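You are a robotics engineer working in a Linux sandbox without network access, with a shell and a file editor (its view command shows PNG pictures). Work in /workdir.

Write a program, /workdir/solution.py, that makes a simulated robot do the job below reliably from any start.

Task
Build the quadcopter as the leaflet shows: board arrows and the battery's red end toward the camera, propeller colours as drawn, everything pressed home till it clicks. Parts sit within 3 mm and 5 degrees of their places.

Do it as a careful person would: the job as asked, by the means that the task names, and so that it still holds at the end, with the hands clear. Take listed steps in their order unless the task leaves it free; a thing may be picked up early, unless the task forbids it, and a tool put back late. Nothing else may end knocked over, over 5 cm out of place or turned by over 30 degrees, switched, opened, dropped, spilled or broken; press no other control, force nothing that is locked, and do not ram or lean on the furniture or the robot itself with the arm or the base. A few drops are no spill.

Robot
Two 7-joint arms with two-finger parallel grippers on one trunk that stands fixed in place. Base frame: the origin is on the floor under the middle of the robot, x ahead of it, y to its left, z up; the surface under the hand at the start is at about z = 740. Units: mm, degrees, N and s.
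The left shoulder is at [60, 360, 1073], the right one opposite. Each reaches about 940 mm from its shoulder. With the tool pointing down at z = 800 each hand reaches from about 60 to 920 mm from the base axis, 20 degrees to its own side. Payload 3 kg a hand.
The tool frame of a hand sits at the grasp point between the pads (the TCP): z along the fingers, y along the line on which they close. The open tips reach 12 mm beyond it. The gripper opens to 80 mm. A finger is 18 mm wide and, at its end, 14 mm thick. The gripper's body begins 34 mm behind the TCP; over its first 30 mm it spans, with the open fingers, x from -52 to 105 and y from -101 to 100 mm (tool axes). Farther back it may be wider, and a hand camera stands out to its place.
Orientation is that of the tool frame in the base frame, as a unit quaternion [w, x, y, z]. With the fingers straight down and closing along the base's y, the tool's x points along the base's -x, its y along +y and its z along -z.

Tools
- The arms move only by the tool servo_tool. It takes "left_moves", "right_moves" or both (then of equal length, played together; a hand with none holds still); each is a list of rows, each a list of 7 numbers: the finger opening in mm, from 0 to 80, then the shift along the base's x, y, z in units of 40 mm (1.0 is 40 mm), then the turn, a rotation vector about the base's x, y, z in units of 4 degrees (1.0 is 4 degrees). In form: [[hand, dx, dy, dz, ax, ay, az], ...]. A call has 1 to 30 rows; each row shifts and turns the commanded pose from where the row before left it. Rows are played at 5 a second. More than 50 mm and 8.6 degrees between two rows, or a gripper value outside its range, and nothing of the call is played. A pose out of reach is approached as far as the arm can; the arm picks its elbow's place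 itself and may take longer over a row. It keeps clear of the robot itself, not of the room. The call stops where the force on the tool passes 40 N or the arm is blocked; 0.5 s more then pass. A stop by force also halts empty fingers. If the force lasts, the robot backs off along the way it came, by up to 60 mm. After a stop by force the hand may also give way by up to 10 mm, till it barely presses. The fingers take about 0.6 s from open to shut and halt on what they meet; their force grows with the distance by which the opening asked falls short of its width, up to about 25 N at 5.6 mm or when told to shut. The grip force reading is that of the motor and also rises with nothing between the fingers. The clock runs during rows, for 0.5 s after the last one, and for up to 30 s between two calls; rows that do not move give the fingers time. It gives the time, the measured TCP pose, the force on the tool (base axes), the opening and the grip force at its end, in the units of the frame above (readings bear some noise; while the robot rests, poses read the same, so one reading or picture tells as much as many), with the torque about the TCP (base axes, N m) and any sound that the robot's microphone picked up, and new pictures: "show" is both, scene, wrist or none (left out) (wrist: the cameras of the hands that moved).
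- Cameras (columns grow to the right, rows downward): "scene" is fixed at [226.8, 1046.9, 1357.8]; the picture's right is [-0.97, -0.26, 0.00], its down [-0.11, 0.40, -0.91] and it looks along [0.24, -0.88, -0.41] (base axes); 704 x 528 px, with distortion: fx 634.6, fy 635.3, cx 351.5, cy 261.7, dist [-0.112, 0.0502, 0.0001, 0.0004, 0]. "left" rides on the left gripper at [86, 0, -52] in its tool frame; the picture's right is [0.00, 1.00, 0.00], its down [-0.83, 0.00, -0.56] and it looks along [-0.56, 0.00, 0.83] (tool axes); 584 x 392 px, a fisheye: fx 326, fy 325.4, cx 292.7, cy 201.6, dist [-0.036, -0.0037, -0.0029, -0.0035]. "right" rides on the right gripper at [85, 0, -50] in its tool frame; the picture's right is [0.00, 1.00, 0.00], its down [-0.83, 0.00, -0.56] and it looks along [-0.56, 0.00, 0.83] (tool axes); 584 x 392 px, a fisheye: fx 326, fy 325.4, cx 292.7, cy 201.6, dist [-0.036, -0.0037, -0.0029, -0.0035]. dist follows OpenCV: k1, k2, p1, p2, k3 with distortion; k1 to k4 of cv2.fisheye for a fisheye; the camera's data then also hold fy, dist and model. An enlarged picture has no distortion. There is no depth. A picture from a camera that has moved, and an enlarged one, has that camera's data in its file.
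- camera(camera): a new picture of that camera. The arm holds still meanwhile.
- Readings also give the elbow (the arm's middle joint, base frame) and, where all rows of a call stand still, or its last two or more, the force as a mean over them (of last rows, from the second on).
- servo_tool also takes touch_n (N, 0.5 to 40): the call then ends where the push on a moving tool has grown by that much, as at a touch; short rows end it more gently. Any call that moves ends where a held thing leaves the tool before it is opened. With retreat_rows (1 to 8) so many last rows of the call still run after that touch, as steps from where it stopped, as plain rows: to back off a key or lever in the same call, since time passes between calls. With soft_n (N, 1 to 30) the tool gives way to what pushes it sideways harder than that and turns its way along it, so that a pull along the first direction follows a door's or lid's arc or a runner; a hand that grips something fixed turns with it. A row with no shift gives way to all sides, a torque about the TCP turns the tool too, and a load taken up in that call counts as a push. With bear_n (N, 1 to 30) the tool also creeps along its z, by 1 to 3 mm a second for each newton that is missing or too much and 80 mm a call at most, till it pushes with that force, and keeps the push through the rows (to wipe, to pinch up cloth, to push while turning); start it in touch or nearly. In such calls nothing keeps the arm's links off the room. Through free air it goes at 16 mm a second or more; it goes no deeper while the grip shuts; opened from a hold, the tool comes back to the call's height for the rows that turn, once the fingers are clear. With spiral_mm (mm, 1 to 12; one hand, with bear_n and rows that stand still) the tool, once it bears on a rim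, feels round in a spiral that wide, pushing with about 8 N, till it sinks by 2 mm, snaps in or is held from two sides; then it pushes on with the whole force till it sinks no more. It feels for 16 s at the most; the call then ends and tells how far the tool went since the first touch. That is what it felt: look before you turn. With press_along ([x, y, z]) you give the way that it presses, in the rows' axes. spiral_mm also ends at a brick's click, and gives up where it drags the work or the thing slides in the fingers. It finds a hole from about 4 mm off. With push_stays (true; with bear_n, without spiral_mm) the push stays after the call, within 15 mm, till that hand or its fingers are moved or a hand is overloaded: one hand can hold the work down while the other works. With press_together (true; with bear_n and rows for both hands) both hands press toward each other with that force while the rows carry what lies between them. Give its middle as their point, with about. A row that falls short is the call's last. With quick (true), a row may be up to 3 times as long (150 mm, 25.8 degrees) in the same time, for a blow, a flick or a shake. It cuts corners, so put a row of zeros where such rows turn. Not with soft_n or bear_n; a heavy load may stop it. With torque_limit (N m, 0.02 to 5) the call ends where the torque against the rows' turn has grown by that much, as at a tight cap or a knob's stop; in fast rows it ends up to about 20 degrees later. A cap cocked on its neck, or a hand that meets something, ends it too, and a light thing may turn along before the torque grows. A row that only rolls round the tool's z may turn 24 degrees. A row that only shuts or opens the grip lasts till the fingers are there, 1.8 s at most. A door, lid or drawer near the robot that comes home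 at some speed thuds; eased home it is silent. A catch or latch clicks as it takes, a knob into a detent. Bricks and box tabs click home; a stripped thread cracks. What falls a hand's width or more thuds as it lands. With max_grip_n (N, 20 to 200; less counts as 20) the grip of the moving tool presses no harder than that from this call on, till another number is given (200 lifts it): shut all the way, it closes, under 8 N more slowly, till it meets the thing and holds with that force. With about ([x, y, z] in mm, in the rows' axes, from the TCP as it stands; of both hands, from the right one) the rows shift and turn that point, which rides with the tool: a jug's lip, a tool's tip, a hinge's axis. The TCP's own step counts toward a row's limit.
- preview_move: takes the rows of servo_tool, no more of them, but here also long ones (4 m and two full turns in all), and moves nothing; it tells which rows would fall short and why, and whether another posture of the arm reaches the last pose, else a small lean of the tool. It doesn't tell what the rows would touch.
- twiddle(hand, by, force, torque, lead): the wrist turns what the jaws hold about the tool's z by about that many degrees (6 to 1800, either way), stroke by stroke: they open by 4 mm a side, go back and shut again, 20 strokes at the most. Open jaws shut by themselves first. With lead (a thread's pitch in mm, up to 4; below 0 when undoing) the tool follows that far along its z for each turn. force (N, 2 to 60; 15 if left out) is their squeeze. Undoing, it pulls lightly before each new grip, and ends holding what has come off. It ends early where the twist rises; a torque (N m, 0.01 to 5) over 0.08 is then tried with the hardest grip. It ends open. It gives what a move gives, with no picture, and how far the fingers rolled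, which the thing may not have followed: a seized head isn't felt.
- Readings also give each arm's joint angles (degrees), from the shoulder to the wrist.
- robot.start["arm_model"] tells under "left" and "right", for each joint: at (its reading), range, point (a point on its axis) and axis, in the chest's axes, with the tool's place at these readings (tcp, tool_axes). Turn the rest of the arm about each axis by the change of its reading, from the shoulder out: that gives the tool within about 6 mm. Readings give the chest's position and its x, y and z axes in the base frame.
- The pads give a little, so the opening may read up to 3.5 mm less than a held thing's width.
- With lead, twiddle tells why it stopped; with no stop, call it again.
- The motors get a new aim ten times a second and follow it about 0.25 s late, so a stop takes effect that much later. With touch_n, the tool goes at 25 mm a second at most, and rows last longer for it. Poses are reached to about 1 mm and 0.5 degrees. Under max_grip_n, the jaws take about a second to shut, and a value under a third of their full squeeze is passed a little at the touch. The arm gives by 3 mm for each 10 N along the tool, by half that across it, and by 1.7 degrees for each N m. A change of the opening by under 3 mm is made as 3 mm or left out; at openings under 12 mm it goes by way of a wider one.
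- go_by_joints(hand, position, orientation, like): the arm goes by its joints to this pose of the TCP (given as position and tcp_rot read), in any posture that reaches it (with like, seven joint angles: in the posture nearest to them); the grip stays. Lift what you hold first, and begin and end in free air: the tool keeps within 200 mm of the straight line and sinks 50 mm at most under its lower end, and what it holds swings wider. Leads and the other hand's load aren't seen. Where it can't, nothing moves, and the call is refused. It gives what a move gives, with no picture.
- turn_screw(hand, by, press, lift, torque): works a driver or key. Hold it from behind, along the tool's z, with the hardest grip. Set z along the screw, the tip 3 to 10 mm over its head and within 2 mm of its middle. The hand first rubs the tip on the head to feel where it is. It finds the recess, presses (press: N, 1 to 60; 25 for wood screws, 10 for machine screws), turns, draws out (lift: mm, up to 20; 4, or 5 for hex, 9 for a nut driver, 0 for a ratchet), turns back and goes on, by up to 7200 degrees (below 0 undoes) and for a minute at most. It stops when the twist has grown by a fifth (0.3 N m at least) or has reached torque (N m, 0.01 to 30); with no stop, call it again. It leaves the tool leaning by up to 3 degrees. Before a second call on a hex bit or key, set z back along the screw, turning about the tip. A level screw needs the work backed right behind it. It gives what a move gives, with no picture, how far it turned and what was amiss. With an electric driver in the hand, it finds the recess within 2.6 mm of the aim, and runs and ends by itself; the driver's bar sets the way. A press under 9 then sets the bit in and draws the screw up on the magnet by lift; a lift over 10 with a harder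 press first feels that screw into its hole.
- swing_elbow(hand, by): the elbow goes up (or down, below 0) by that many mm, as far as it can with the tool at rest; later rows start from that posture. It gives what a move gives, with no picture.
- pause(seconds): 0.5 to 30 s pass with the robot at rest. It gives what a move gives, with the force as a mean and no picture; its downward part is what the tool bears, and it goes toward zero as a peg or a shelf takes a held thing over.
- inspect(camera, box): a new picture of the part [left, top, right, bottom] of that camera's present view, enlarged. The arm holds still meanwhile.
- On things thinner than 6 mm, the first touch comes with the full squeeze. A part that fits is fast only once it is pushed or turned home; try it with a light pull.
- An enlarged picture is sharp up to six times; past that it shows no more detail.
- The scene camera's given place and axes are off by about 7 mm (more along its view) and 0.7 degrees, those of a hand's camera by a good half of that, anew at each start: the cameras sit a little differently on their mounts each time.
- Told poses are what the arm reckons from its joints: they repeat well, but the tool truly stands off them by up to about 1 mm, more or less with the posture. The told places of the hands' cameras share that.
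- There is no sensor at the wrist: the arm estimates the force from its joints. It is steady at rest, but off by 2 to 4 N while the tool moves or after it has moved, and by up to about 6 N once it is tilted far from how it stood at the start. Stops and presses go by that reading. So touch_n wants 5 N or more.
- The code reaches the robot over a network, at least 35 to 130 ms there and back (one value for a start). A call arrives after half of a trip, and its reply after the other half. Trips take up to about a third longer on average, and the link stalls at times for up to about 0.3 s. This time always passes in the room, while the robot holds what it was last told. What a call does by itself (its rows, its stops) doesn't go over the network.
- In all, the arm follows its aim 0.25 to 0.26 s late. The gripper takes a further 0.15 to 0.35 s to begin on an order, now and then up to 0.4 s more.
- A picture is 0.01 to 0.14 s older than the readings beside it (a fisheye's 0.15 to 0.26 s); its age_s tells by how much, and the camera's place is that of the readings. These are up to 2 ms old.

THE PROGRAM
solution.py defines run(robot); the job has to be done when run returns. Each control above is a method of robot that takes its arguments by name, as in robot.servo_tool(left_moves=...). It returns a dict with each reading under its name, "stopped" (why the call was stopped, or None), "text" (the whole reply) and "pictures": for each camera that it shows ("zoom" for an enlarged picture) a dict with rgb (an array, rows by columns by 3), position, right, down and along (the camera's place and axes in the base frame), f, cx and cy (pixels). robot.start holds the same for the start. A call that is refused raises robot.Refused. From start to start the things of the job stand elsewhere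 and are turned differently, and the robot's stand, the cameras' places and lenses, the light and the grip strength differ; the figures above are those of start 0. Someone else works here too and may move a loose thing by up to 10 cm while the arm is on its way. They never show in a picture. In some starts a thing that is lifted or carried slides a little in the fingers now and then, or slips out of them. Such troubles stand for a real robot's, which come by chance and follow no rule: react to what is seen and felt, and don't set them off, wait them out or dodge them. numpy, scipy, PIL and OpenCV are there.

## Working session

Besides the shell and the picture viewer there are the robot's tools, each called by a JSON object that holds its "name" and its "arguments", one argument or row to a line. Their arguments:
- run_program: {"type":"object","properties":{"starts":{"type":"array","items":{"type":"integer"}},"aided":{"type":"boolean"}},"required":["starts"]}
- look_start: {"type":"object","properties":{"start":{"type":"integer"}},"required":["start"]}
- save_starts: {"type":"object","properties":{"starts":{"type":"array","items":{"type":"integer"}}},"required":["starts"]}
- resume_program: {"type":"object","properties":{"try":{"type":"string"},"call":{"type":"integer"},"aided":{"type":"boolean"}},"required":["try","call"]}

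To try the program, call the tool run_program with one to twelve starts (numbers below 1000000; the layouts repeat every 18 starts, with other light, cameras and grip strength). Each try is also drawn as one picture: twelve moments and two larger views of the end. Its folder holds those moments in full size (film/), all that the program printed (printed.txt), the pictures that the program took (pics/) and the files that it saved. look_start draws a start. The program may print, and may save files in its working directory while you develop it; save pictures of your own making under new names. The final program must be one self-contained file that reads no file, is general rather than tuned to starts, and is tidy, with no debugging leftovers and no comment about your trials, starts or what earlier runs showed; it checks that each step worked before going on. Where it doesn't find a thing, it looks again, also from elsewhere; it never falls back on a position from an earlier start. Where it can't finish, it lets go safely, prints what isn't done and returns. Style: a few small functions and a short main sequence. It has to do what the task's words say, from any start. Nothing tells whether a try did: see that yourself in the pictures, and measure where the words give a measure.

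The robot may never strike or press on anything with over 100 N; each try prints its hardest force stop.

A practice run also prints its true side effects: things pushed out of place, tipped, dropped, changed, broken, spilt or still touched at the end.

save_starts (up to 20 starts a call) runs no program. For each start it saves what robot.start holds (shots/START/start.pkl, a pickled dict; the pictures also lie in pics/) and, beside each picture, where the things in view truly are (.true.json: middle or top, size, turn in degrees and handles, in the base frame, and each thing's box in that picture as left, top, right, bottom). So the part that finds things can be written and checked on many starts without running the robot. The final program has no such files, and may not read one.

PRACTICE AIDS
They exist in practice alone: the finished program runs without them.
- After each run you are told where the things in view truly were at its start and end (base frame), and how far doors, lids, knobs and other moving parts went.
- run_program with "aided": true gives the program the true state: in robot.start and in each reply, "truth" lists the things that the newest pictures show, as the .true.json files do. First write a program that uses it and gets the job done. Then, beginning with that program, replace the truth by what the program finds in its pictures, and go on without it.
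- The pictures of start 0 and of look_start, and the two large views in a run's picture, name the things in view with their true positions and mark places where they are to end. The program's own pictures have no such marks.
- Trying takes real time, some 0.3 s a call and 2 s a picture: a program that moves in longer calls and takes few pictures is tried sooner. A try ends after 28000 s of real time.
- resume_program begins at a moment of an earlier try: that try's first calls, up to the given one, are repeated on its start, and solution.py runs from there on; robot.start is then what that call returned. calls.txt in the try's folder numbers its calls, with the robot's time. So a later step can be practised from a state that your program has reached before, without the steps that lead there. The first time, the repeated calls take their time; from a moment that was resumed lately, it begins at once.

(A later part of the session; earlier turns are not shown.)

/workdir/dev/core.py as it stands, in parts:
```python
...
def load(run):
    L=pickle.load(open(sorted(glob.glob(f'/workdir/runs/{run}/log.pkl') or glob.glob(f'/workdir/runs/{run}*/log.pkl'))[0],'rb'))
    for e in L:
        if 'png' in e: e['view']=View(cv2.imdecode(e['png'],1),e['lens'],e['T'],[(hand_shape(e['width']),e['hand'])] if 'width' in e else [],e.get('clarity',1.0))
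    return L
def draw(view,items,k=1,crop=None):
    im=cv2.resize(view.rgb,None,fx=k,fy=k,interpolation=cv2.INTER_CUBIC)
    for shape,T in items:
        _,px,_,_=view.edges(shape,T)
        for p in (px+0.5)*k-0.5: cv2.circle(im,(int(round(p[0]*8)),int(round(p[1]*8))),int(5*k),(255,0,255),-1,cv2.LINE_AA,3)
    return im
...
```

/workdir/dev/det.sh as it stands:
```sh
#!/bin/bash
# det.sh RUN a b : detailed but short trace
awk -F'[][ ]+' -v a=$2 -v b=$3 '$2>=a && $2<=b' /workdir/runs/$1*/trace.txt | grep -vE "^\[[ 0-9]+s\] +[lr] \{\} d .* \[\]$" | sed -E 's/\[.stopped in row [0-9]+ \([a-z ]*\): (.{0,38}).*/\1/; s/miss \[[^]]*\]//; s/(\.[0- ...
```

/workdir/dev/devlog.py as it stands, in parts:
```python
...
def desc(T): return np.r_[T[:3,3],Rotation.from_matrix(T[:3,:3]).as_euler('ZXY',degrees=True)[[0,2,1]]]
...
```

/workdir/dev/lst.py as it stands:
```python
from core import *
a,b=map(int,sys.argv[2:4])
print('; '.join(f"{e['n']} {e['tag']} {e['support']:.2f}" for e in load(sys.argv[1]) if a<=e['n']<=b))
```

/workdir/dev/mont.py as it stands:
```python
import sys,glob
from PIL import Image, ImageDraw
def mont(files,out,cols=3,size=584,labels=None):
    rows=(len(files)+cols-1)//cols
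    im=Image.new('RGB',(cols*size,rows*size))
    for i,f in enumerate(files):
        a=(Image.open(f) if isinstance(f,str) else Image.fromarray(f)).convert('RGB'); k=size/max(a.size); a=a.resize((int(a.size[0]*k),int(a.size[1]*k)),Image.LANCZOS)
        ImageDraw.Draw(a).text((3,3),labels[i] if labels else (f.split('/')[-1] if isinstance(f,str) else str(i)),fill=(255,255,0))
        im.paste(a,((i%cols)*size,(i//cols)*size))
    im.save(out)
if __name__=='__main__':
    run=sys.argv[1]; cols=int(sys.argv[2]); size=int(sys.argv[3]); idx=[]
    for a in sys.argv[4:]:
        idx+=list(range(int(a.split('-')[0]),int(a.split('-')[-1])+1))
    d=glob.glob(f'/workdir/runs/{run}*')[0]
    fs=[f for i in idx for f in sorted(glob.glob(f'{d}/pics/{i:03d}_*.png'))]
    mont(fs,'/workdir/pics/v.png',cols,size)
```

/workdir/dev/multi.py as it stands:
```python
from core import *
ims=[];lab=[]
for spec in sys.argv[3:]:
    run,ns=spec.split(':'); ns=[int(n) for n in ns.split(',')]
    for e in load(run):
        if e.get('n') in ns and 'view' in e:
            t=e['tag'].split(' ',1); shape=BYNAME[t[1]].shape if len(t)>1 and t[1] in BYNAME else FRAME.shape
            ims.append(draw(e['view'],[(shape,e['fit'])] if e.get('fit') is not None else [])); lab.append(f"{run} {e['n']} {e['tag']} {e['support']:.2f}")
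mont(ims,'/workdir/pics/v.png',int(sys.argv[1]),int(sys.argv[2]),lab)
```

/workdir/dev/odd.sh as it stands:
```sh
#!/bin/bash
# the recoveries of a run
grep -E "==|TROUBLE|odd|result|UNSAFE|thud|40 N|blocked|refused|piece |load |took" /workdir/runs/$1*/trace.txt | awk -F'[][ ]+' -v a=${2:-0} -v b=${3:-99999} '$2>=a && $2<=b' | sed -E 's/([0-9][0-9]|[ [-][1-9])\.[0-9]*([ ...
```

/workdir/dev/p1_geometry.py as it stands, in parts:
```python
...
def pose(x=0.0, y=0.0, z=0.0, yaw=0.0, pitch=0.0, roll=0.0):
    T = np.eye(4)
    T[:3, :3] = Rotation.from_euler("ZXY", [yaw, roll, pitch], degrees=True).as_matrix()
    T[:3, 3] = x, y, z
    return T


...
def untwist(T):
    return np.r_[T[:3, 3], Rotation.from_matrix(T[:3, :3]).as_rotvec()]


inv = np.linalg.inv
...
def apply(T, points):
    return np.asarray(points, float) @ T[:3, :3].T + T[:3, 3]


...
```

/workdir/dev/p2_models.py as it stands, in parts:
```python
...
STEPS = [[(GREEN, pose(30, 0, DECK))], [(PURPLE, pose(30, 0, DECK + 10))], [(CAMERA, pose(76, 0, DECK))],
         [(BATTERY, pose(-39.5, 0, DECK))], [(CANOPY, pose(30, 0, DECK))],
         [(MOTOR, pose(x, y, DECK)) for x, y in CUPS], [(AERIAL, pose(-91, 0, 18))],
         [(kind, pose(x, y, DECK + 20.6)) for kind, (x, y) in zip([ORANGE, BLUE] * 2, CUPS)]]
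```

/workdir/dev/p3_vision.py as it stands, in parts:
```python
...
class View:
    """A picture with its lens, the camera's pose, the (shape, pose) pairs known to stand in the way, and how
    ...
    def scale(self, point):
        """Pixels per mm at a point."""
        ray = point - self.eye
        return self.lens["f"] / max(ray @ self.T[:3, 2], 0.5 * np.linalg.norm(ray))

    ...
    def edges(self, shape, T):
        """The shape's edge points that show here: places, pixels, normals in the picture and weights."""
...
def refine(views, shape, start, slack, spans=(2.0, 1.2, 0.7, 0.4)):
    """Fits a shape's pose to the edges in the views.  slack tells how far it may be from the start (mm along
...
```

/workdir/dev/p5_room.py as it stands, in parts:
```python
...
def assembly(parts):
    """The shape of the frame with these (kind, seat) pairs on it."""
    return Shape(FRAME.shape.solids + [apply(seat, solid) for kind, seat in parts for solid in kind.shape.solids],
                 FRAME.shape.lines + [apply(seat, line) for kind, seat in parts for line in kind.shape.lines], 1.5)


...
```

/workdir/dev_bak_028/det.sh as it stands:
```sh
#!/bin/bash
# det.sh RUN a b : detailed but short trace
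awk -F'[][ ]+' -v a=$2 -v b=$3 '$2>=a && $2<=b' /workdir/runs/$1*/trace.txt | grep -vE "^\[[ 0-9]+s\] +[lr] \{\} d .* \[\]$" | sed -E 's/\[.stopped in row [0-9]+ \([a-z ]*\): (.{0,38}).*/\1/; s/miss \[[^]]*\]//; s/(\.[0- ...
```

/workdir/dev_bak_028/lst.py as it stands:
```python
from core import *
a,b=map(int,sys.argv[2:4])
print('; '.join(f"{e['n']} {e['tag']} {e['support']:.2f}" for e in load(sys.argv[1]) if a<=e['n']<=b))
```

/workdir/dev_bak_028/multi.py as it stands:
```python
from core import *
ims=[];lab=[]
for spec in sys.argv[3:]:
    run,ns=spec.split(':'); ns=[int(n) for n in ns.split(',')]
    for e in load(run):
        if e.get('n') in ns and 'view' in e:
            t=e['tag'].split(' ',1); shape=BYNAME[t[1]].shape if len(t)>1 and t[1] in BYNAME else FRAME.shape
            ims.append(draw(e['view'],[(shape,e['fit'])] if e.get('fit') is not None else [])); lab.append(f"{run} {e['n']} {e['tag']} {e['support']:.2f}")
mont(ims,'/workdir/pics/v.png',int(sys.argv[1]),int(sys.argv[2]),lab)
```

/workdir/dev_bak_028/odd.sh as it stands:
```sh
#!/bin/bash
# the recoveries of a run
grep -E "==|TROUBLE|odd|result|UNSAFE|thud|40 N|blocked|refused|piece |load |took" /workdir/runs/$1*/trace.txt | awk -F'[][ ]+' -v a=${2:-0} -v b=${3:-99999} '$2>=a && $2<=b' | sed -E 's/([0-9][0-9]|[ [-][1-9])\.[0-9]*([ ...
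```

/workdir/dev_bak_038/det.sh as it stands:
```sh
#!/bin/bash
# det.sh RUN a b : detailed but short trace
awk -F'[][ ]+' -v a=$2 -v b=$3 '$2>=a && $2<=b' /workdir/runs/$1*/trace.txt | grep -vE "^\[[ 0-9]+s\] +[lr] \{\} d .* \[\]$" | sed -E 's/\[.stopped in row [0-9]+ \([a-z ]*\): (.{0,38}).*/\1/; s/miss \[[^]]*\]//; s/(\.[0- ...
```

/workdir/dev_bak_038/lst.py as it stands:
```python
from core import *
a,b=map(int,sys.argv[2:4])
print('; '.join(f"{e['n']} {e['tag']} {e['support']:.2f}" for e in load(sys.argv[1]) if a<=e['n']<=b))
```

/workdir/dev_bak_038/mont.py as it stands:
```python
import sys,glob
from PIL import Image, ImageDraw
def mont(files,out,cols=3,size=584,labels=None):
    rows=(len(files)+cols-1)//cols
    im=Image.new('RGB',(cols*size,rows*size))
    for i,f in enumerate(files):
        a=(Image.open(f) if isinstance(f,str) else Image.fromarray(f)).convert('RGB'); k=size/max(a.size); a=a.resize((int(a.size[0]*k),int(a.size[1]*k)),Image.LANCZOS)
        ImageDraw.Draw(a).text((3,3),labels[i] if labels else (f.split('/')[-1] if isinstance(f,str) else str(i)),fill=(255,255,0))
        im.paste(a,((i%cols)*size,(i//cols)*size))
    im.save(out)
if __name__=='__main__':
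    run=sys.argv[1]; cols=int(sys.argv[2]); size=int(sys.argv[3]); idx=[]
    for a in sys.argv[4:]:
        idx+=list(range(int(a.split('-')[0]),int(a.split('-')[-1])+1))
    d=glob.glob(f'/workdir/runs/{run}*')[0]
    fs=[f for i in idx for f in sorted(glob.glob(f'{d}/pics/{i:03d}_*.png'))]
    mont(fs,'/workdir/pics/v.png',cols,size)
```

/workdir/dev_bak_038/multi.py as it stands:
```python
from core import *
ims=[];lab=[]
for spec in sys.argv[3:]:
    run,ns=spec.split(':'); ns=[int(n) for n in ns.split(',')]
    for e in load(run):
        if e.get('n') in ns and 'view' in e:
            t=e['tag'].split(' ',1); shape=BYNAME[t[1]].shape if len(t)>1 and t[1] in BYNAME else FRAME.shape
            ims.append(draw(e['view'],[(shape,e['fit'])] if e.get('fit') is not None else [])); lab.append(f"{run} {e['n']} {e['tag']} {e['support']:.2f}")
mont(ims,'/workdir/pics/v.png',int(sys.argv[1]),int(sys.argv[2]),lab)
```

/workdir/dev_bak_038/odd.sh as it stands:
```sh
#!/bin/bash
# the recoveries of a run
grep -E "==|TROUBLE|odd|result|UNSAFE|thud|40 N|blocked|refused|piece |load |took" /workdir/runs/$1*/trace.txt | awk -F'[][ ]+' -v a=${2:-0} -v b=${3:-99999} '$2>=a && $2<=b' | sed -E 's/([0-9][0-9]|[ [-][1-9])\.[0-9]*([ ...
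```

View /workdir/pics/v.png

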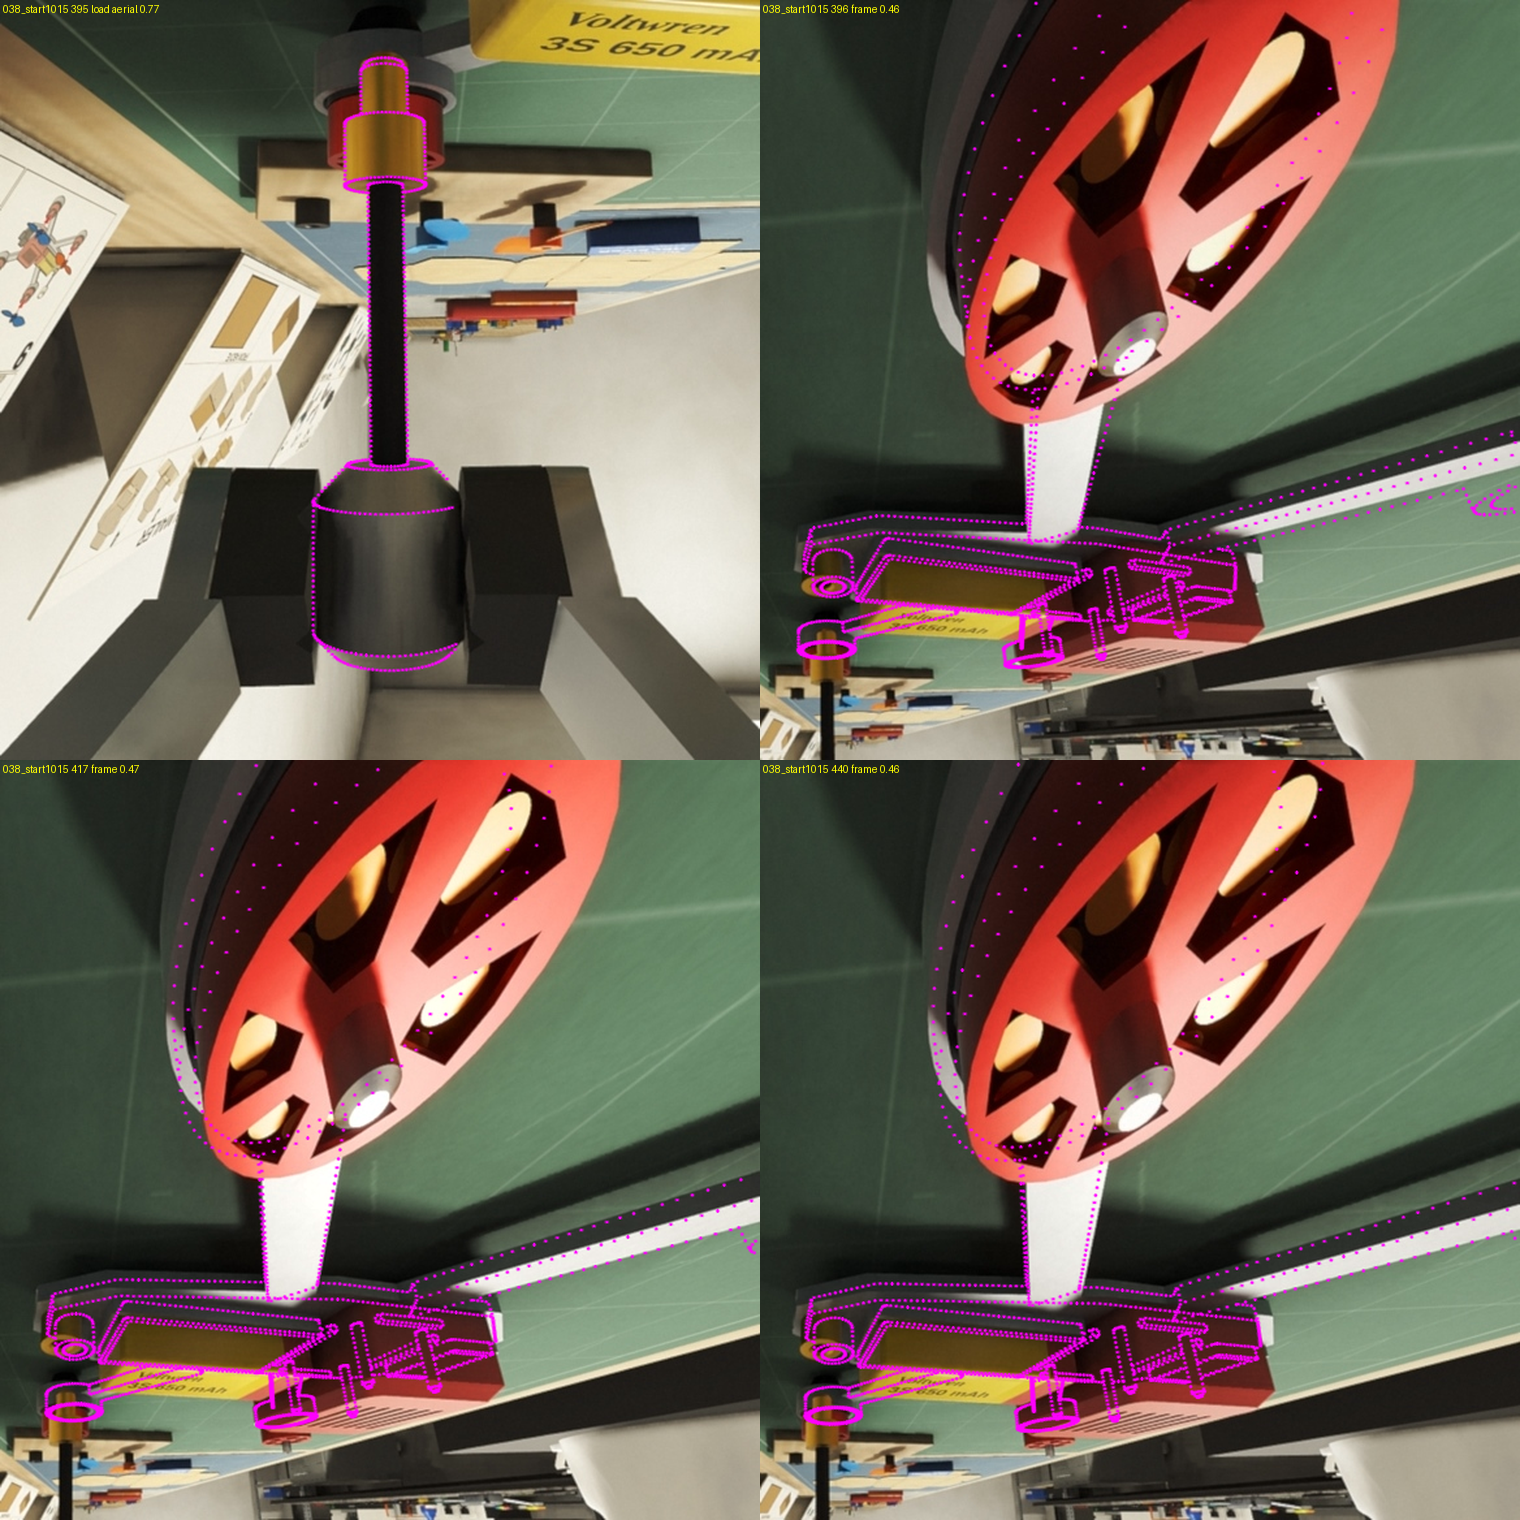

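```bash
cd /workdir/dev; sed -n 36,56p p3_vision.py; cat core.py; cat > t10.py <<'E'
from core import *
L=load('038_start1015')
fitted=[p for s in STEPS[:6] for p in s]
built=assembly(fitted)
for e in L:
    if e.get('n') in (396,417,440) and e['tag']=='frame':
        v=e['view']; start=e['start']
        print(e['n'],'eye',v.eye,'clar',v.clarity, e['support'])
        pts,pix,nor,w=v.edges(built,start)
        d=np.linalg.norm(pts-v.eye,axis=1); print(np.histogram(d,[0,30,45,60,90,120,200,400],weights=w)[0])
        T,s=refine([v],built,start,[3,3,.7,.2,.2,2],(3,2,1.2,.7,.5)); print(s,desc(inv(start)@T))
        old=View.hidden
        for near in (45,60):
            View.hidden=lambda self,p:old(self,p)|(np.linalg.norm(p-self.eye,axis=-1)<near)
            T,s=refine([v],built,start,[3,3,.7,.2,.2,2],(3,2,1.2,.7,.5)); print(near,s,desc(inv(start)@T))
        View.hidden=old
E
python3 t10.py
```

```text
        hidden = ~self.inside(self.project(points))
        for shape, T in self.blockers:
            hidden |= shape.hides(apply(inv(T), points), apply(inv(T), self.eye))
        return hidden

    def edges(self, shape, T):
        """The shape's edge points that show here: places, pixels, normals in the picture and weights."""
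        found = shape.visible(apply(inv(T), self.eye))
        found = found[~self.hidden(apply(T, shape.points[found]))]
        points, tangents = apply(T, shape.points[found]), shape.tangents[found] @ T[:3, :3].T
        pixels = self.project(points)
        along = unit(self.project(points + 0.1 * tangents) - pixels)
        seen_length = np.linalg.norm(np.cross(tangents, unit(points - self.eye)), axis=1)
        return points, pixels, along[:, ::-1] * [-1, 1], shape.weights[found] * seen_length


def tones(rgb, blur):
    """Colours on a scale on which dark things have as much contrast as light ones."""
    return np.log(cv2.GaussianBlur(rgb.astype(np.float32), (0, 0), blur) + 30)


import glob,pickle,os,sys
for f in sorted(glob.glob('/workdir/dev/p[0-9]_*.py'))+['/workdir/dev/devlog.py']: exec(compile(open(f).read(),f,'exec'))
def load(run):
    L=pickle.load(open(sorted(glob.glob(f'/workdir/runs/{run}/log.pkl') or glob.glob(f'/workdir/runs/{run}*/log.pkl'))[0],'rb'))
    for e in L:
        if 'png' in e: e['view']=View(cv2.imdecode(e['png'],1),e['lens'],e['T'],[(hand_shape(e['width']),e['hand'])] if 'width' in e else [],e.get('clarity',1.0))
    return L
def draw(view,items,k=1,crop=None):
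    im=cv2.resize(view.rgb,None,fx=k,fy=k,interpolation=cv2.INTER_CUBIC)
    for shape,T in items:
        _,px,_,_=view.edges(shape,T)
        for p in (px+0.5)*k-0.5: cv2.circle(im,(int(round(p[0]*8)),int(round(p[1]*8))),int(5*k),(255,0,255),-1,cv2.LINE_AA,3)
    return im
from mont import mont
BYNAME={k.name:k for k in KINDS+[FRAME]}
class Fake:
    def __init__(s,n): s.start=pickle.load(open(f'/workdir/shots/{n}/start.pkl','rb'))
396 eye [682.67  -3.9  822.32] clar 0.9448368232905698 0.4635036429505408
[   0.      0.     56.71  126.82  359.75 1549.1   182.01]
0.36646997784923674 [-0.19  0.5  -0.58  0.11  0.41 -0.16]
45 0.36646997784923674 [-0.19  0.5  -0.58  0.11  0.41 -0.16]
60 0.38003154984515664 [-0.34  0.97 -0.36 -0.    0.44 -0.25]
417 eye [682.88  -4.39 824.4 ] clar 0.9448368232905698 0.4712860708096117
[   0.      0.     43.59  140.03  322.86 1590.54  193.62]
0.3670966553416506 [-0.    0.38 -0.51  0.13  0.45 -0.29]
45 0.3670966553416506 [-0.    0.38 -0.51  0.13  0.45 -0.29]
60 0.3692776171878938 [-0.08  0.57 -0.43  0.12  0.47 -0.25]
440 eye [682.62  -3.98 822.91] clar 0.9448368232905698 0.45868549208244647
[   0.      0.     55.33  125.78  353.21 1550.96  182.2 ]
0.3554449304455315 [ 0.32  0.59 -0.92  0.29  0.32  0.01]
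45 0.3554449304455315 [ 0.32  0.59 -0.92  0.29  0.32  0.01]
60 0.3557964944721275 [-0.01  0.65 -0.84  0.01  0.42 -0.07]
```

```bash
cd /workdir/dev; cat > t10.py <<'E'
from core import *
L=load('038_start1015')
fitted=[p for s in STEPS[:6] for p in s]
built=assembly(fitted)
for e in L:
    if e.get('n') in (396,) and e['tag']=='frame':
        v=e['view']; start=e['start']
        print(v.rgb.shape,{k:x for k,x in v.lens.items() if k in('f','fy','cx','cy','model')}, v.scale(apply(start,built.middle)))
        T,s=refine([v],built,start,[3,3,.7,.2,.2,2],(3,2,1.2,.7,.5)); print(s,desc(inv(start)@T))
        a=draw(v,[(built,start)],2); b=draw(v,[(built,T)],2); h=a.shape[0]
        cv2.imwrite('/workdir/pics/v.png',np.vstack([a[h//2:],b[h//2:]])[...,::-1])
E
python3 t10.py
```

```text
(584, 584, 3) {'f': 248.0, 'cx': 52.0, 'cy': 531.6} 2.009861855849464
0.36646997784923674 [-0.19  0.5  -0.58  0.11  0.41 -0.16]
```

View /workdir/pics/v.png

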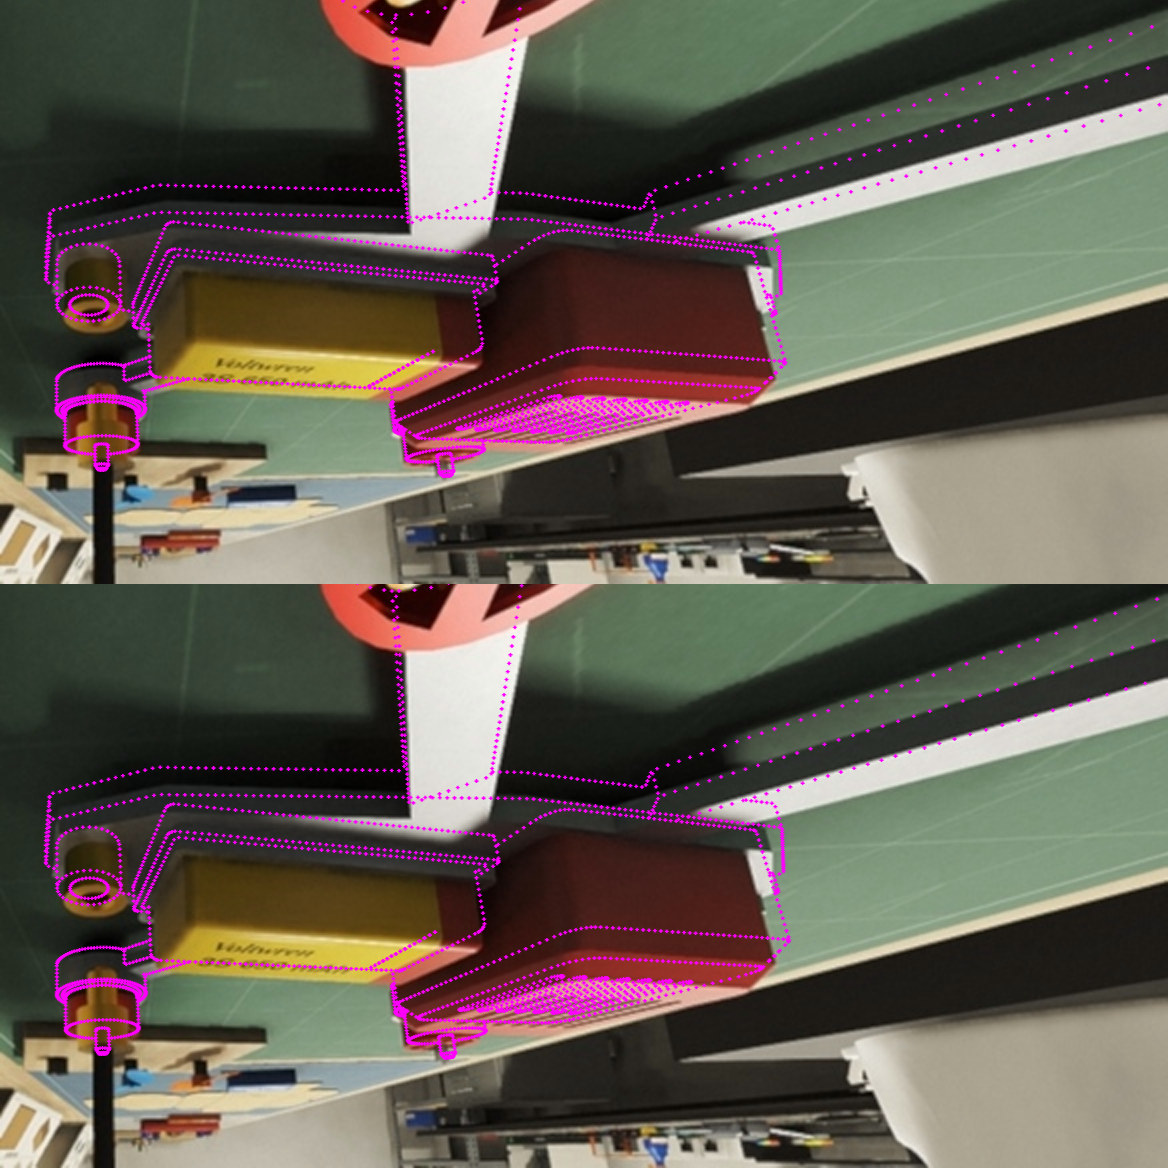

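```bash
cd /workdir/dev; grep -E "calib" /workdir/runs/038_start1015/trace.txt | cut -c1-150; grep -E " frame " /workdir/runs/038_start1015/trace.txt | awk -F'[][ ]+' '$2>=270 && $2<=430' | sed -E 's/  +/ /g' | cut -c1-90; grep -h calibrated /workdir/runs/038_*/trace.txt | sed -E 's/  +/ /g' | cut -c1-120
```

```text
[  8    19s]    calib 0.77 [ 1.36  0.14 -0.86  0.09 -0.06 -0.16]
[ 10    23s]    calib 0.75 [-1.8  -0.19 -0.97  0.03  0.05 -0.28]
[ 12    28s]    calib 0.83 [ 1.52 -0.02 -1.32  0.08  0.02 -0.24]
[ 14    32s]    calib 0.87 [ 2.75 -3.07 -1.33  0.07  0.12 -0.12]
[ 14    32s] calibrated left 4 [ 2.43  0.56  0.39 -0.    0.03 -0.26  0.15 -2.1   0.04  0.31] 0.1554234621620502
[ 54    70s]    calib 0.89 [ 0.96 -0.48  3.96  0.29  0.19 -0.43]
[ 56    75s]    calib 0.97 [ 2.67 -2.    2.95  0.27  0.19  0.07]
[ 58    79s]    calib 0.92 [ 2.16  0.5   3.23  0.21  0.37 -0.33]
[ 60    84s]    calib 0.82 [-1.2  -0.8   4.09  0.21 -0.17 -0.69]
[ 60    84s] calibrated right 4 [ 1.97  1.63  4.08  0.45 -0.42  0.87  0.66 -1.65  0.1  -0.7 ] 0.3614253672315879
[270 407s] frame 0.83 [-0.13 -0.32 0.23 0.04 0.04 0.05]
[280 427s] frame 0.81 [-0.39 -1.08 -0.77 0.05 0.04 0.08]
[285 431s] frame 0.74 [ 0.03 -0. -0.26 -0.01 -0.05 0.1 ]
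[291 438s] frame 0.77 [-0.65 0.57 -0. 0.21 -0.02 0.05]
[294 442s] frame 0.81 [-0.03 -0.3 -0.05 0.03 0.01 -0.14]
[297 446s] frame 0.76 [ 0.28 0.13 0.46 0.02 -0.15 -0.05]
[304 456s] frame 0.76 [ 0.06 -0.37 -0.08 0.06 -0.06 0.12]
[317 480s] frame 0.79 [-0.72 3.14 -0.16 0.71 0.17 0.03]
[320 482s] frame 0.76 [-0.09 0.05 -0.04 0.04 -0.01 -0.03]
[323 486s] frame 0.78 [ 0.21 -0.35 -0.2 0.14 -0.07 -0.03]
[326 490s] frame 0.83 [-0.25 -0.23 0.05 -0.05 -0.06 -0.05]
[329 493s] frame 0.75 [0.35 0.31 0.36 0.24 0.08 0.2 ]
[336 503s] frame 0.83 [-0.17 0.16 0.04 -0.26 -0.17 -0.15]
[346 520s] frame 0.85 [ 0.39 -0.72 -0.73 -0.06 0.05 -0.23]
[349 522s] frame 0.8 [ 0.06 0.24 -0.07 0.01 -0.05 -0.16]
[352 526s] frame 0.78 [-0.01 -0.24 -0.28 -0.05 -0.02 -0.14]
[355 530s] frame 0.85 [-0.06 -0.29 0.17 0.05 -0.05 0.06]
[358 534s] frame 0.7 [ 0.14 -0.09 0.14 -0.01 0. -0.02]
[365 544s] frame 0.76 [-0.1 -0.09 0.03 0.1 -0.03 -0.1 ]
[396 605s] frame 0.46 [ 5.7 -8.41 0.65 -3.1 0.12 0.19]
[396 605s] TROUBLE the frame has moved [602.84 117.32]
[417 656s] frame 0.47 [ 7.77 -7.31 0.04 -0.15 0.01 0.06]
[417 656s] TROUBLE the frame has moved [602.84 117.32]
[ 13 27s] calibrated left 4 [ 0.74 -0.42 1.79 0.09 0.09 0.42 -2.21 -0.05 0.04 -0.36] 0.1469532643762043
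[ 48 69s] calibrated right 4 [-0.22 -1.38 10.49 -0.16 0.23 0.24 0.6 -0.2 0.04 -0.07] 0.16126044481876628
[ 13 27s] calibrated left 4 [-2.58 -5.44 -5.61 -0.15 -0.25 -0.11 -4.75 -5.3 0.1 0.01] 0.2821765564569439
[ 55 75s] calibrated right 4 [-3.63 -1.92 4.39 -0.01 0.43 -0.24 0.45 -0.27 0.11 0.43] 0.2719349124198558
[ 14 32s] calibrated left 4 [ 0.62 -0.74 7.92 -0.13 0.01 -0.14 -0.04 2.76 0.17 0.19] 0.3144848023778572
[ 52 73s] calibrated right 4 [-0.83 -0.84 0.61 0.49 0.11 -0.11 -0.08 -0.46 0.1 -0.33] 0.11954079307333461
[ 14 32s] calibrated left 4 [ 2.43 0.56 0.39 -0. 0.03 -0.26 0.15 -2.1 0.04 0.31] 0.1554234621620502
[ 60 84s] calibrated right 4 [ 1.97 1.63 4.08 0.45 -0.42 0.87 0.66 -1.65 0.1 -0.7 ] 0.3614253672315879
[ 15 35s] calibrated left 4 [-0.78 2.56 5.68 -0.24 -0.09 0.2 4.35 -4.47 0.07 -0.32] 0.1933448764219733
[ 53 78s] calibrated right 4 [-1.75 0.82 -3.02 -0.36 -0.03 -0.09 -1.04 -0.4 0.12 -0.32] 0.29346877630696167
[ 13 27s] calibrated left 4 [-1.56 3.16 2.12 0.77 0.29 -0.41 0.37 2.13 -0.05 0.52] 0.1496276107503968
[ 55 74s] calibrated right 4 [-2.13 -0.79 2.12 -0.11 0.5 -0.15 0.11 -0.13 -0.01 -0.59] 0.11624510939235976
[ 13 26s] calibrated left 4 [ 0.22 -3.91 2.89 0.49 0.13 0.23 0.94 6.16 0.06 -0.17] 0.13388401869085312
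[ 48 68s] calibrated right 4 [ 1.16 0.1 -1.09 -0.13 -0.12 0.12 0.18 0.58 0.07 -0.18] 0.14451757157528702
[ 14 30s] calibrated left 4 [-2.95 -5.48 -0.6 -0.24 0.43 -0.09 0.35 -3.39 0.24 0.24] 0.21560001763499362
[ 49 71s] calibrated right 4 [-1.68 1.27 -2.52 0.32 -0.03 0.26 -0.49 0.67 0.15 -0.2 ] 0.22153473552276937
[ 14 30s] calibrated left 4 [-1.14 -2.7 0.24 -0.06 0. -0.05 1.61 1.32 0.22 0.02] 0.36325377083977134
[ 59 89s] calibrated right 4 [ 1.15 2.98 -3.12 0.23 0.25 0.1 -0.38 -0.55 0.12 0.07] 0.2285531084152604
[ 14 30s] calibrated left 4 [ 3.91 -5.71 1.83 -0.12 -0.38 0.24 -1.94 -4.03 -0.01 -0.35] 0.11032275584076838
[ 63 87s] calibrated right 4 [-5.76 6.2 -2.34 0.09 0.23 -0.2 0.37 0.55 0.06 0.04] 0.11993159857161836
```

```bash
cd /workdir/dev; cat > t10.py <<'E'
from core import *
L=load('038_start1015')
fitted=[p for s in STEPS[:6] for p in s]
built=assembly(fitted)
for e in L:
    if e.get('n') in (396,417) and e['tag']=='frame':
        v=e['view']; start=e['start']; print(desc(start), desc(e['hand']))
        for z in (0,2,4,6):
            T,s=refine([v],built,pose(z=z)@start,[3,3,3,1,1,2],(3,2,1.2,.7,.5)); print(z,round(s,2),desc(T), 'cam',(untwist(inv(v.T)@T@inv(start)@v.T)*[1,1,1,57.3,57.3,57.3]))
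for r in sorted(glob.glob('/workdir/runs/03[5-8]_*/log.pkl')):
    L=load(r.split('/')[-2])
    for e in L:
        if e.get('tag')=='frame' and e['hand'][2,2]<0.82 and e['n']>340 and e['support']>0.5:
            print(r.split('/')[-2],e['n'],e['side'],round(e['support'],2),desc(e['hand'])[3:5],desc(inv(e['start'])@e['fit'])[:4],e['fit'][2,3].round(1)); break
E
python3 t10.py
```

```text
[602.84 117.32 739.42 166.71  -0.22  -0.51] [689.95  89.57 847.71  86.91 -45.91   0.26]
0 0.39 [602.34 118.11 738.65 166.73   0.45  -1.72] cam [ 1.76 -1.8  -0.47 -1.08 -0.13 -0.86]
2 0.75 [601.78 119.45 741.94 166.21  -0.47  -0.07] cam [ 1.79  3.08  1.34  0.38 -0.44  0.4 ]
4 0.74 [601.85 119.4  741.97 166.22  -0.47  -0.1 ] cam [ 1.71  3.05  1.27  0.35 -0.43  0.39]
6 0.44 [602.25 117.96 743.68 166.66  -0.12  -0.59] cam [ 0.99  4.3  -0.35 -0.07 -0.07 -0.11]
[602.84 117.32 739.42 166.71  -0.22  -0.51] [690.58  89.13 849.46  86.65 -45.71   0.24]
0 0.39 [602.43 117.78 738.87 166.92   0.68  -1.36] cam [ 1.57 -0.47 -0.23 -0.69  0.02 -1.05]
2 0.74 [601.63 119.49 741.91 166.2   -0.44  -0.04] cam [ 2.01  3.18  1.39  0.42 -0.45  0.38]
4 0.74 [601.65 119.48 741.92 166.21  -0.44  -0.05] cam [ 1.97  3.16  1.37  0.41 -0.45  0.38]
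6 0.62 [601.54 119.21 742.58 166.4   -0.75  -0.76] cam [ 1.36  1.83  0.51 -0.34 -0.2   0.53]
036_start37 657 right 0.86 [177.26  58.12] [-0.86 -0.12  0.38 -0.18] 740.3
036_start43 768 right 0.84 [ 87.5  -44.93] [ 0.2  -1.13  1.02  0.02] 740.9
036_start44 744 left 0.82 [-90.18 -44.44] [-0.94 -0.4  -0.5  -0.15] 739.9
038_start1009 398 left 0.78 [-64.89 -45.15] [ 0.09 -0.13 -0.39  0.07] 739.9
038_start1011 387 left 0.72 [-85.03 -45.63] [-0.16 -0.89  0.58 -0.17] 741.2
038_start1013 382 left 0.75 [-95.67 -45.74] [ 0.27 -0.25 -0.7   0.21] 740.0
038_start1015 751 right 0.53 [ 86.64 -45.83] [ 4.51 -5.12  0.84 -2.98] 740.3
038_start1016 419 left 0.87 [-91.01 -45.19] [ 0.6  -0.19  0.99  0.43] 740.7
038_start1017 393 right 0.77 [ 71.32 -45.34] [-0.28 -2.73 -0.09 -0.65] 740.2
038_start1018 392 left 0.82 [-142.3   -44.84] [ 0.13  0.29 -0.21 -0.  ] 740.0
038_start1020 443 left 0.78 [-90.44 -45.22] [-0.37 -0.69 -0.25 -0.  ] 740.2
038_start1022 435 left 0.81 [-69.76 -45.08] [ 0.19 -0.32 -0.24 -0.06] 740.6
038_start1024 396 left 0.89 [-119.5    57.91] [ 0.1  -0.16 -0.62  0.06] 739.8
```

```bash
cd /workdir/dev; grep -n TROUBLE /workdir/runs/038_start1022/trace.txt /workdir/runs/038_start1017/trace.txt | cut -d: -f3- | cut -c1-120
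```

```text
[367   538s] TROUBLE something is in the way of the fingers [836.91 185.79]
[382   572s] TROUBLE something is in the way of the fingers [838.19 185.97]
[105   157s] TROUBLE the hand was stopped on its way [ 410.2 -385.8]
[532   846s] TROUBLE the orange propeller is not in its seat [ 584.6 -158.5]
[704  1332s] TROUBLE the orange propeller is out of sight or reach [498.53 -83.62]
```

```bash
cd /workdir/dev; ./det.sh 038_start1022 358 405 | grep -v swing; echo; ./det.sh 038_start1017 96 112 | grep -v swing; echo;  ./odd.sh 038_start1017 505 850
```

```text
[359] l {'touch_n': 6} d [0. -0.4 2. ] F [-0.3 1.6 0.3] w 8.4 the force on the tool changed by as mu
[360] l {'bear_n': 15} d [-0.4 -0.0 0.8 ] F [1.2 -1. 14. ] w 8.4 ['heard: snap']
[363] frame 0.8 [0.3 -0.0 0.4 -0.1 -0.1 -0.0]
[363] result motor clicked True 0 0
[363] == aerial 107 left [837.2 186.9 766.9 177.4 27. 0.2 ] [714.5 -62.9 822.2 -69.7 -43.8 -0.0]
[365] piece aerial 0.8 [0.4 1.2 0.2 -0.1 -0.2 0.1]
[367] l {'touch_n': 9} d F [2.5 -1. 0.1] w 29.3 the force on the tool changed by as mu
[367] TROUBLE something is in the way of the fingers [836.9 185.7]
[370] piece blue propeller 0.9 [-0.3 -0.1 0.1 -0.2 0.0 0.0]
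[372] spot aerial 0.7 [895.8 183.8 743.4 177.2 70.4 0.3]
[376] odd aerial 0.8 [896.4 183.6 743.2 176.6 70.6 -1.8]
[376] odd aerial 0.8 [896.4 183.6 743.2 176.6 70.6 -1.8]
[376] odd aerial 0.8 [896.4 183.6 743.2 176.6 70.6 -1.8]
[376] == aerial 110 left [838.2 186.2 766.3 -3.3 -12. 1.8] [713.2 -66.6 821.1 -169.7 58.6 -0.1]
[378] piece aerial 0.8 [0.1 0.3 -0.0 -0.0 0.1 0.0]
[382] l {'touch_n': 9} d F [-0.5 -1.2 1.7] w 28.8 the force on the tool changed by as mu
[382] TROUBLE something is in the way of the fingers [838.1 185.9]
[385] piece blue propeller 0.9 [0.2 -0.1 0.0 0.0 0.0 -0.0]
[387] spot aerial 0.7 [896.2 184.1 743.7 177.3 70.5 0.2]
[391] odd aerial 0.8 [896.4 182.9 742.7 177.9 70.6 2.0]
[391] odd aerial 0.8 [896.4 182.9 742.7 177.9 70.6 2.0]
[391] odd aerial 0.8 [896.4 182.9 742.7 177.9 70.6 2.0]
[391] == relay aerial 170 left [884.1 183.9 755.7 177.9 21. 2.0] [540.9 137.5 755.4 -122.0 21. 2.0] lean 15 15
[393] piece aerial 0.9 [-0. -0.3 0.4 0.0 0.3 -0.1]
[400] took 9.1 10.0
[402] load aerial 0.8 [-0.2 0.1 -1.3 0.0 0.0 0.3]
[403] l {'touch_n': 6} d F [1.3 0.4 1.9] w 9.1 the force on the tool changed by as mu
[405] == aerial 77 left [515.7 98.1 766.6 -122.0 33. 2.0] [714.6 -63.2 822.4 -69.7 -37.4 -0.0]

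[96] frame 0.8 [-0.1 0.0 -0.2 0.0 0. -0.0]
[96] result green board clicked False 0 0
[97] seat green board 0.9 [-0.2 0.0 -0.1 -0.0 0.0 0.1]
[97] == purple board 48 right [393.9 -463.7 755.9 46.8 21. 0.0] [501.6 -53.6 781.5 -88.1 20.8 0.0]
[99] piece purple board 1.0 [2.8 -4.1 -0.3 -0.6 -0.0 0.0]
[104] took 37.2 38.0
[105] r {} d F [2.7 -2.5 1. ] w 27.4 the held thing left the tool; the comm
[105] TROUBLE the hand was stopped on its way [410.2 -385.8]
[109] spot purple board 0.9 [401.3 -420.9 740.1 -147.1 0.0 0.0]
[109] == purple board 48 right [402.2 -420.4 756.1 32.8 21. -0.0] [501.6 -53.6 781.4 -88.1 20.9 0.0]
[111] piece purple board 1.0 [-0.3 0.1 -0.2 0.0 -0.0 -0.0]

[506] piece orange propeller 0.94 [0.81 3 -0.06 -0.52 -0.05 0.02]
[513] took 14 15.0
[515] load orange propeller 0.81 [-1 -0.82 -0.04 4 2 0.31]
[520] load orange propeller 0.83 [-0.17 0.04 0.12 -0.04 0.34 0.25]
[532] TROUBLE the orange propeller is not in its seat [584 -158]
[535] load orange propeller 0.54 [-1 0.36 4 0.75 4 0.43]
[546] odd orange propeller 0.85 [416 -8 776 -89 -0.27 0.76]
[550] odd orange propeller 0.34 [741 -81 760 163 128 66]
[558] odd orange propeller 0.46 [778 56 779 154 125 50]
[573] odd orange propeller 0.63 [415 -9 776 90 -0.21 -0.68]
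[577] odd orange propeller 0.41 [488 -128 730 102 -13 57]
[587] odd orange propeller 0.41 [805 57 780 132 88 16]
[591] odd orange propeller 0.35 [646 81 809 -118 143 46]
[605] odd orange propeller 0.36 [558 50 769 139 80 34]
[609] odd orange propeller 0.37 [419 82 761 88 97 67]
[613] odd orange propeller 0.4 [710 145 767 124 -32 65]
[622] odd orange propeller 0.87 [415 -8 776 -89 -0.06 -0.95]
[626] odd orange propeller 0.38 [405 -168 779 143 -117 25]
[630] odd orange propeller 0.4 [687 -113 808 36 -136 38]
[639] odd orange propeller 0.42 [861 -121 758 56 -141 -0.51]
[643] odd orange propeller 0.34 [615 -177 787 92 -88 30]
[651] odd orange propeller 0.64 [415 -8 776 91 -0.2 -1]
[662] odd orange propeller 0.43 [486 -131 735 137 -46 46]
[680] odd orange propeller 0.9 [416 -8 776 90 0.17 1]
[684] odd orange propeller 0.41 [555 -53 751 -34 -107 49]
[686] odd orange propeller 0.42 [838 26 749 -165 -14 61 ]
[694] odd orange propeller 0.48 [479 -131 750 125 -35 51]
[704] odd orange propeller 0.49 [484 -136 742 84 6 60]
[704] TROUBLE the orange propeller is out of sight or reach [498 -83]
[714] odd orange propeller 0.49 [485 -90 780 -141 57 71]
[718] odd orange propeller 0.48 [480 -146 782 -177 104 25]
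[729] odd orange propeller 0.77 [416 -9 776 90 0.09 0.13]
[737] odd orange propeller 0.43 [483 -118 725 -76 168 84 ]
[748] odd orange propeller 0.53 [419 -8 773 -90 -2 2]
[752] odd orange propeller 0.61 [384 55 749 -59 179 1]
[769] odd orange propeller 0.93 [416 -8 777 -89 0.02 0.04]
[788] odd orange propeller 0.65 [415 -8 776 -88 0.32 1]
[792] odd orange propeller 0.76 [384 54 749 -59 -179 -2]
[792] == right orange propeller 84 left [383 55 756 -50 -21 -2] [440 210 792 -30 81 -0. ] lean 178 77
[794] piece orange propeller 0.87 [0.62 -0.53 -0.48 -0.12 -0.06 -0.07]
[801] took 13 15.0
[805] load orange propeller 0.85 [-3 -2 1 20 11 9]
[811] == orange propeller 44 right [474 201 756 -47 21 0.07] [580 -157 792 90 21 -0.02]
[814] piece orange propeller 0.94 [-0.72 0.25 0.08 -0.56 -0.03 0.07]
[819] took 14 15.0
[821] load orange propeller 0.84 [0.23 0.52 -0.59 -0.12 0.4 -0.48]
[826] load orange propeller 0.87 [-0.03 -0.02 -0.07 -0.03 0. -0.41]
[844] result orange propeller clicked True 0 0
```

```bash
cd /workdir/dev; awk -F'[][ ]+' '$2==367||$2==382' /workdir/runs/038_start1022/trace.txt | cut -c1-330; ./det.sh 038_start1017 513 546; python3 lst.py 038_start1017 513 546
```

```text
[367   538s]     l {'touch_n': 9} d  miss [-2.5   0.89  4.23] F [ 2.5 -1.   0.1] w 29.3 ["stopped in row 7 (left hand): the force on the tool changed by as much as was asked; the commanded pose now lies on the row's line, as far along as the tool got"]
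[367   538s] TROUBLE something is in the way of the fingers [836.91 185.79]
[382   572s]     l {'touch_n': 9} d  miss [ 1.32 -0.91  3.88] F [-0.5 -1.2  1.7] w 28.8 ["stopped in row 7 (left hand): the force on the tool changed by as much as was asked; the commanded pose now lies on the row's line, as far along as the tool got"]
[382   572s] TROUBLE something is in the way of the fingers [838.19 185.97]
[513] took 14.1 15.0
[515] load orange propeller 0.8 [-1.1 -0.8 -0.0 4.1 2.6 0.3]
[516] frame 0.7 [-0.1 -0.3 -0.0 -0.0 -0.0 -0.0]
[520] load orange propeller 0.8 [-0.1 0.0 0.1 -0.0 0.3 0.2]
[521] frame 0.7 [-0.0 -0.2 0.0 0.0 0.0 0.0]
[525] r {'touch_n': 6} d [0.1 0.0 6.5] F [2.1 -1. 0.4] w 13.7 the force on the tool changed by as mu
[526] r {'bear_n': 8} d [1.0 0.5 1.0] F [-1.3 -2.2 8.5] w 13.7
[527] frame 0.7 [-0.3 -0.3 0.0 0.2 -0.0 0.0]
[530] frame 0.7 [2.1 3.1 -0.1 -0.5 -0.0 -0.0]
[531] seat orange propeller 0.4 [-0.2 -0.0 1.1 0.2 -0.8 0.0]
[532] TROUBLE the orange propeller is not in its seat [584.6 -158.5]
[535] load orange propeller 0.5 [-1.7 0.3 4.6 0.7 4.9 0.4]
[536] r {'touch_n': 6} d F [2.8 -0.5 -1.7] w 14.8 the force on the tool changed by as mu
[541] spot orange propeller 0.3 [724.4 -74.7 764.0 89.1 -0.0 -0.0]
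[542] spot orange propeller 0.6 [409.0 4.1 763.9 88.8 0.0 0.0]
[546] odd orange propeller 0.8 [416.3 -8.5 776.6 -89.8 -0.2 0.7]
[546] odd orange propeller 0.8 [416.3 -8.5 776.6 -89.8 -0.2 0.7]
[546] odd orange propeller 0.8 [416.3 -8.5 776.6 -89.8 -0.2 0.7]
515 load orange propeller 0.81; 516 frame 0.75; 520 load orange propeller 0.83; 521 frame 0.78; 527 frame 0.74; 530 frame 0.74; 531 seat orange propeller 0.44; 535 load orange propeller 0.54; 540 survey 0.00; 541 spot orange propeller 0.31; 542 spot orange propeller 0.65; 546 odd orange propeller 0.85; 546 odd orange propeller 0.85; 546 odd orange propeller 0.85
```

```bash
cd /workdir/dev; python3 multi.py 3 500 038_start1017:520,527,530,531,535,540,542 038_start1022:365,378
```

```text
(no output)
```

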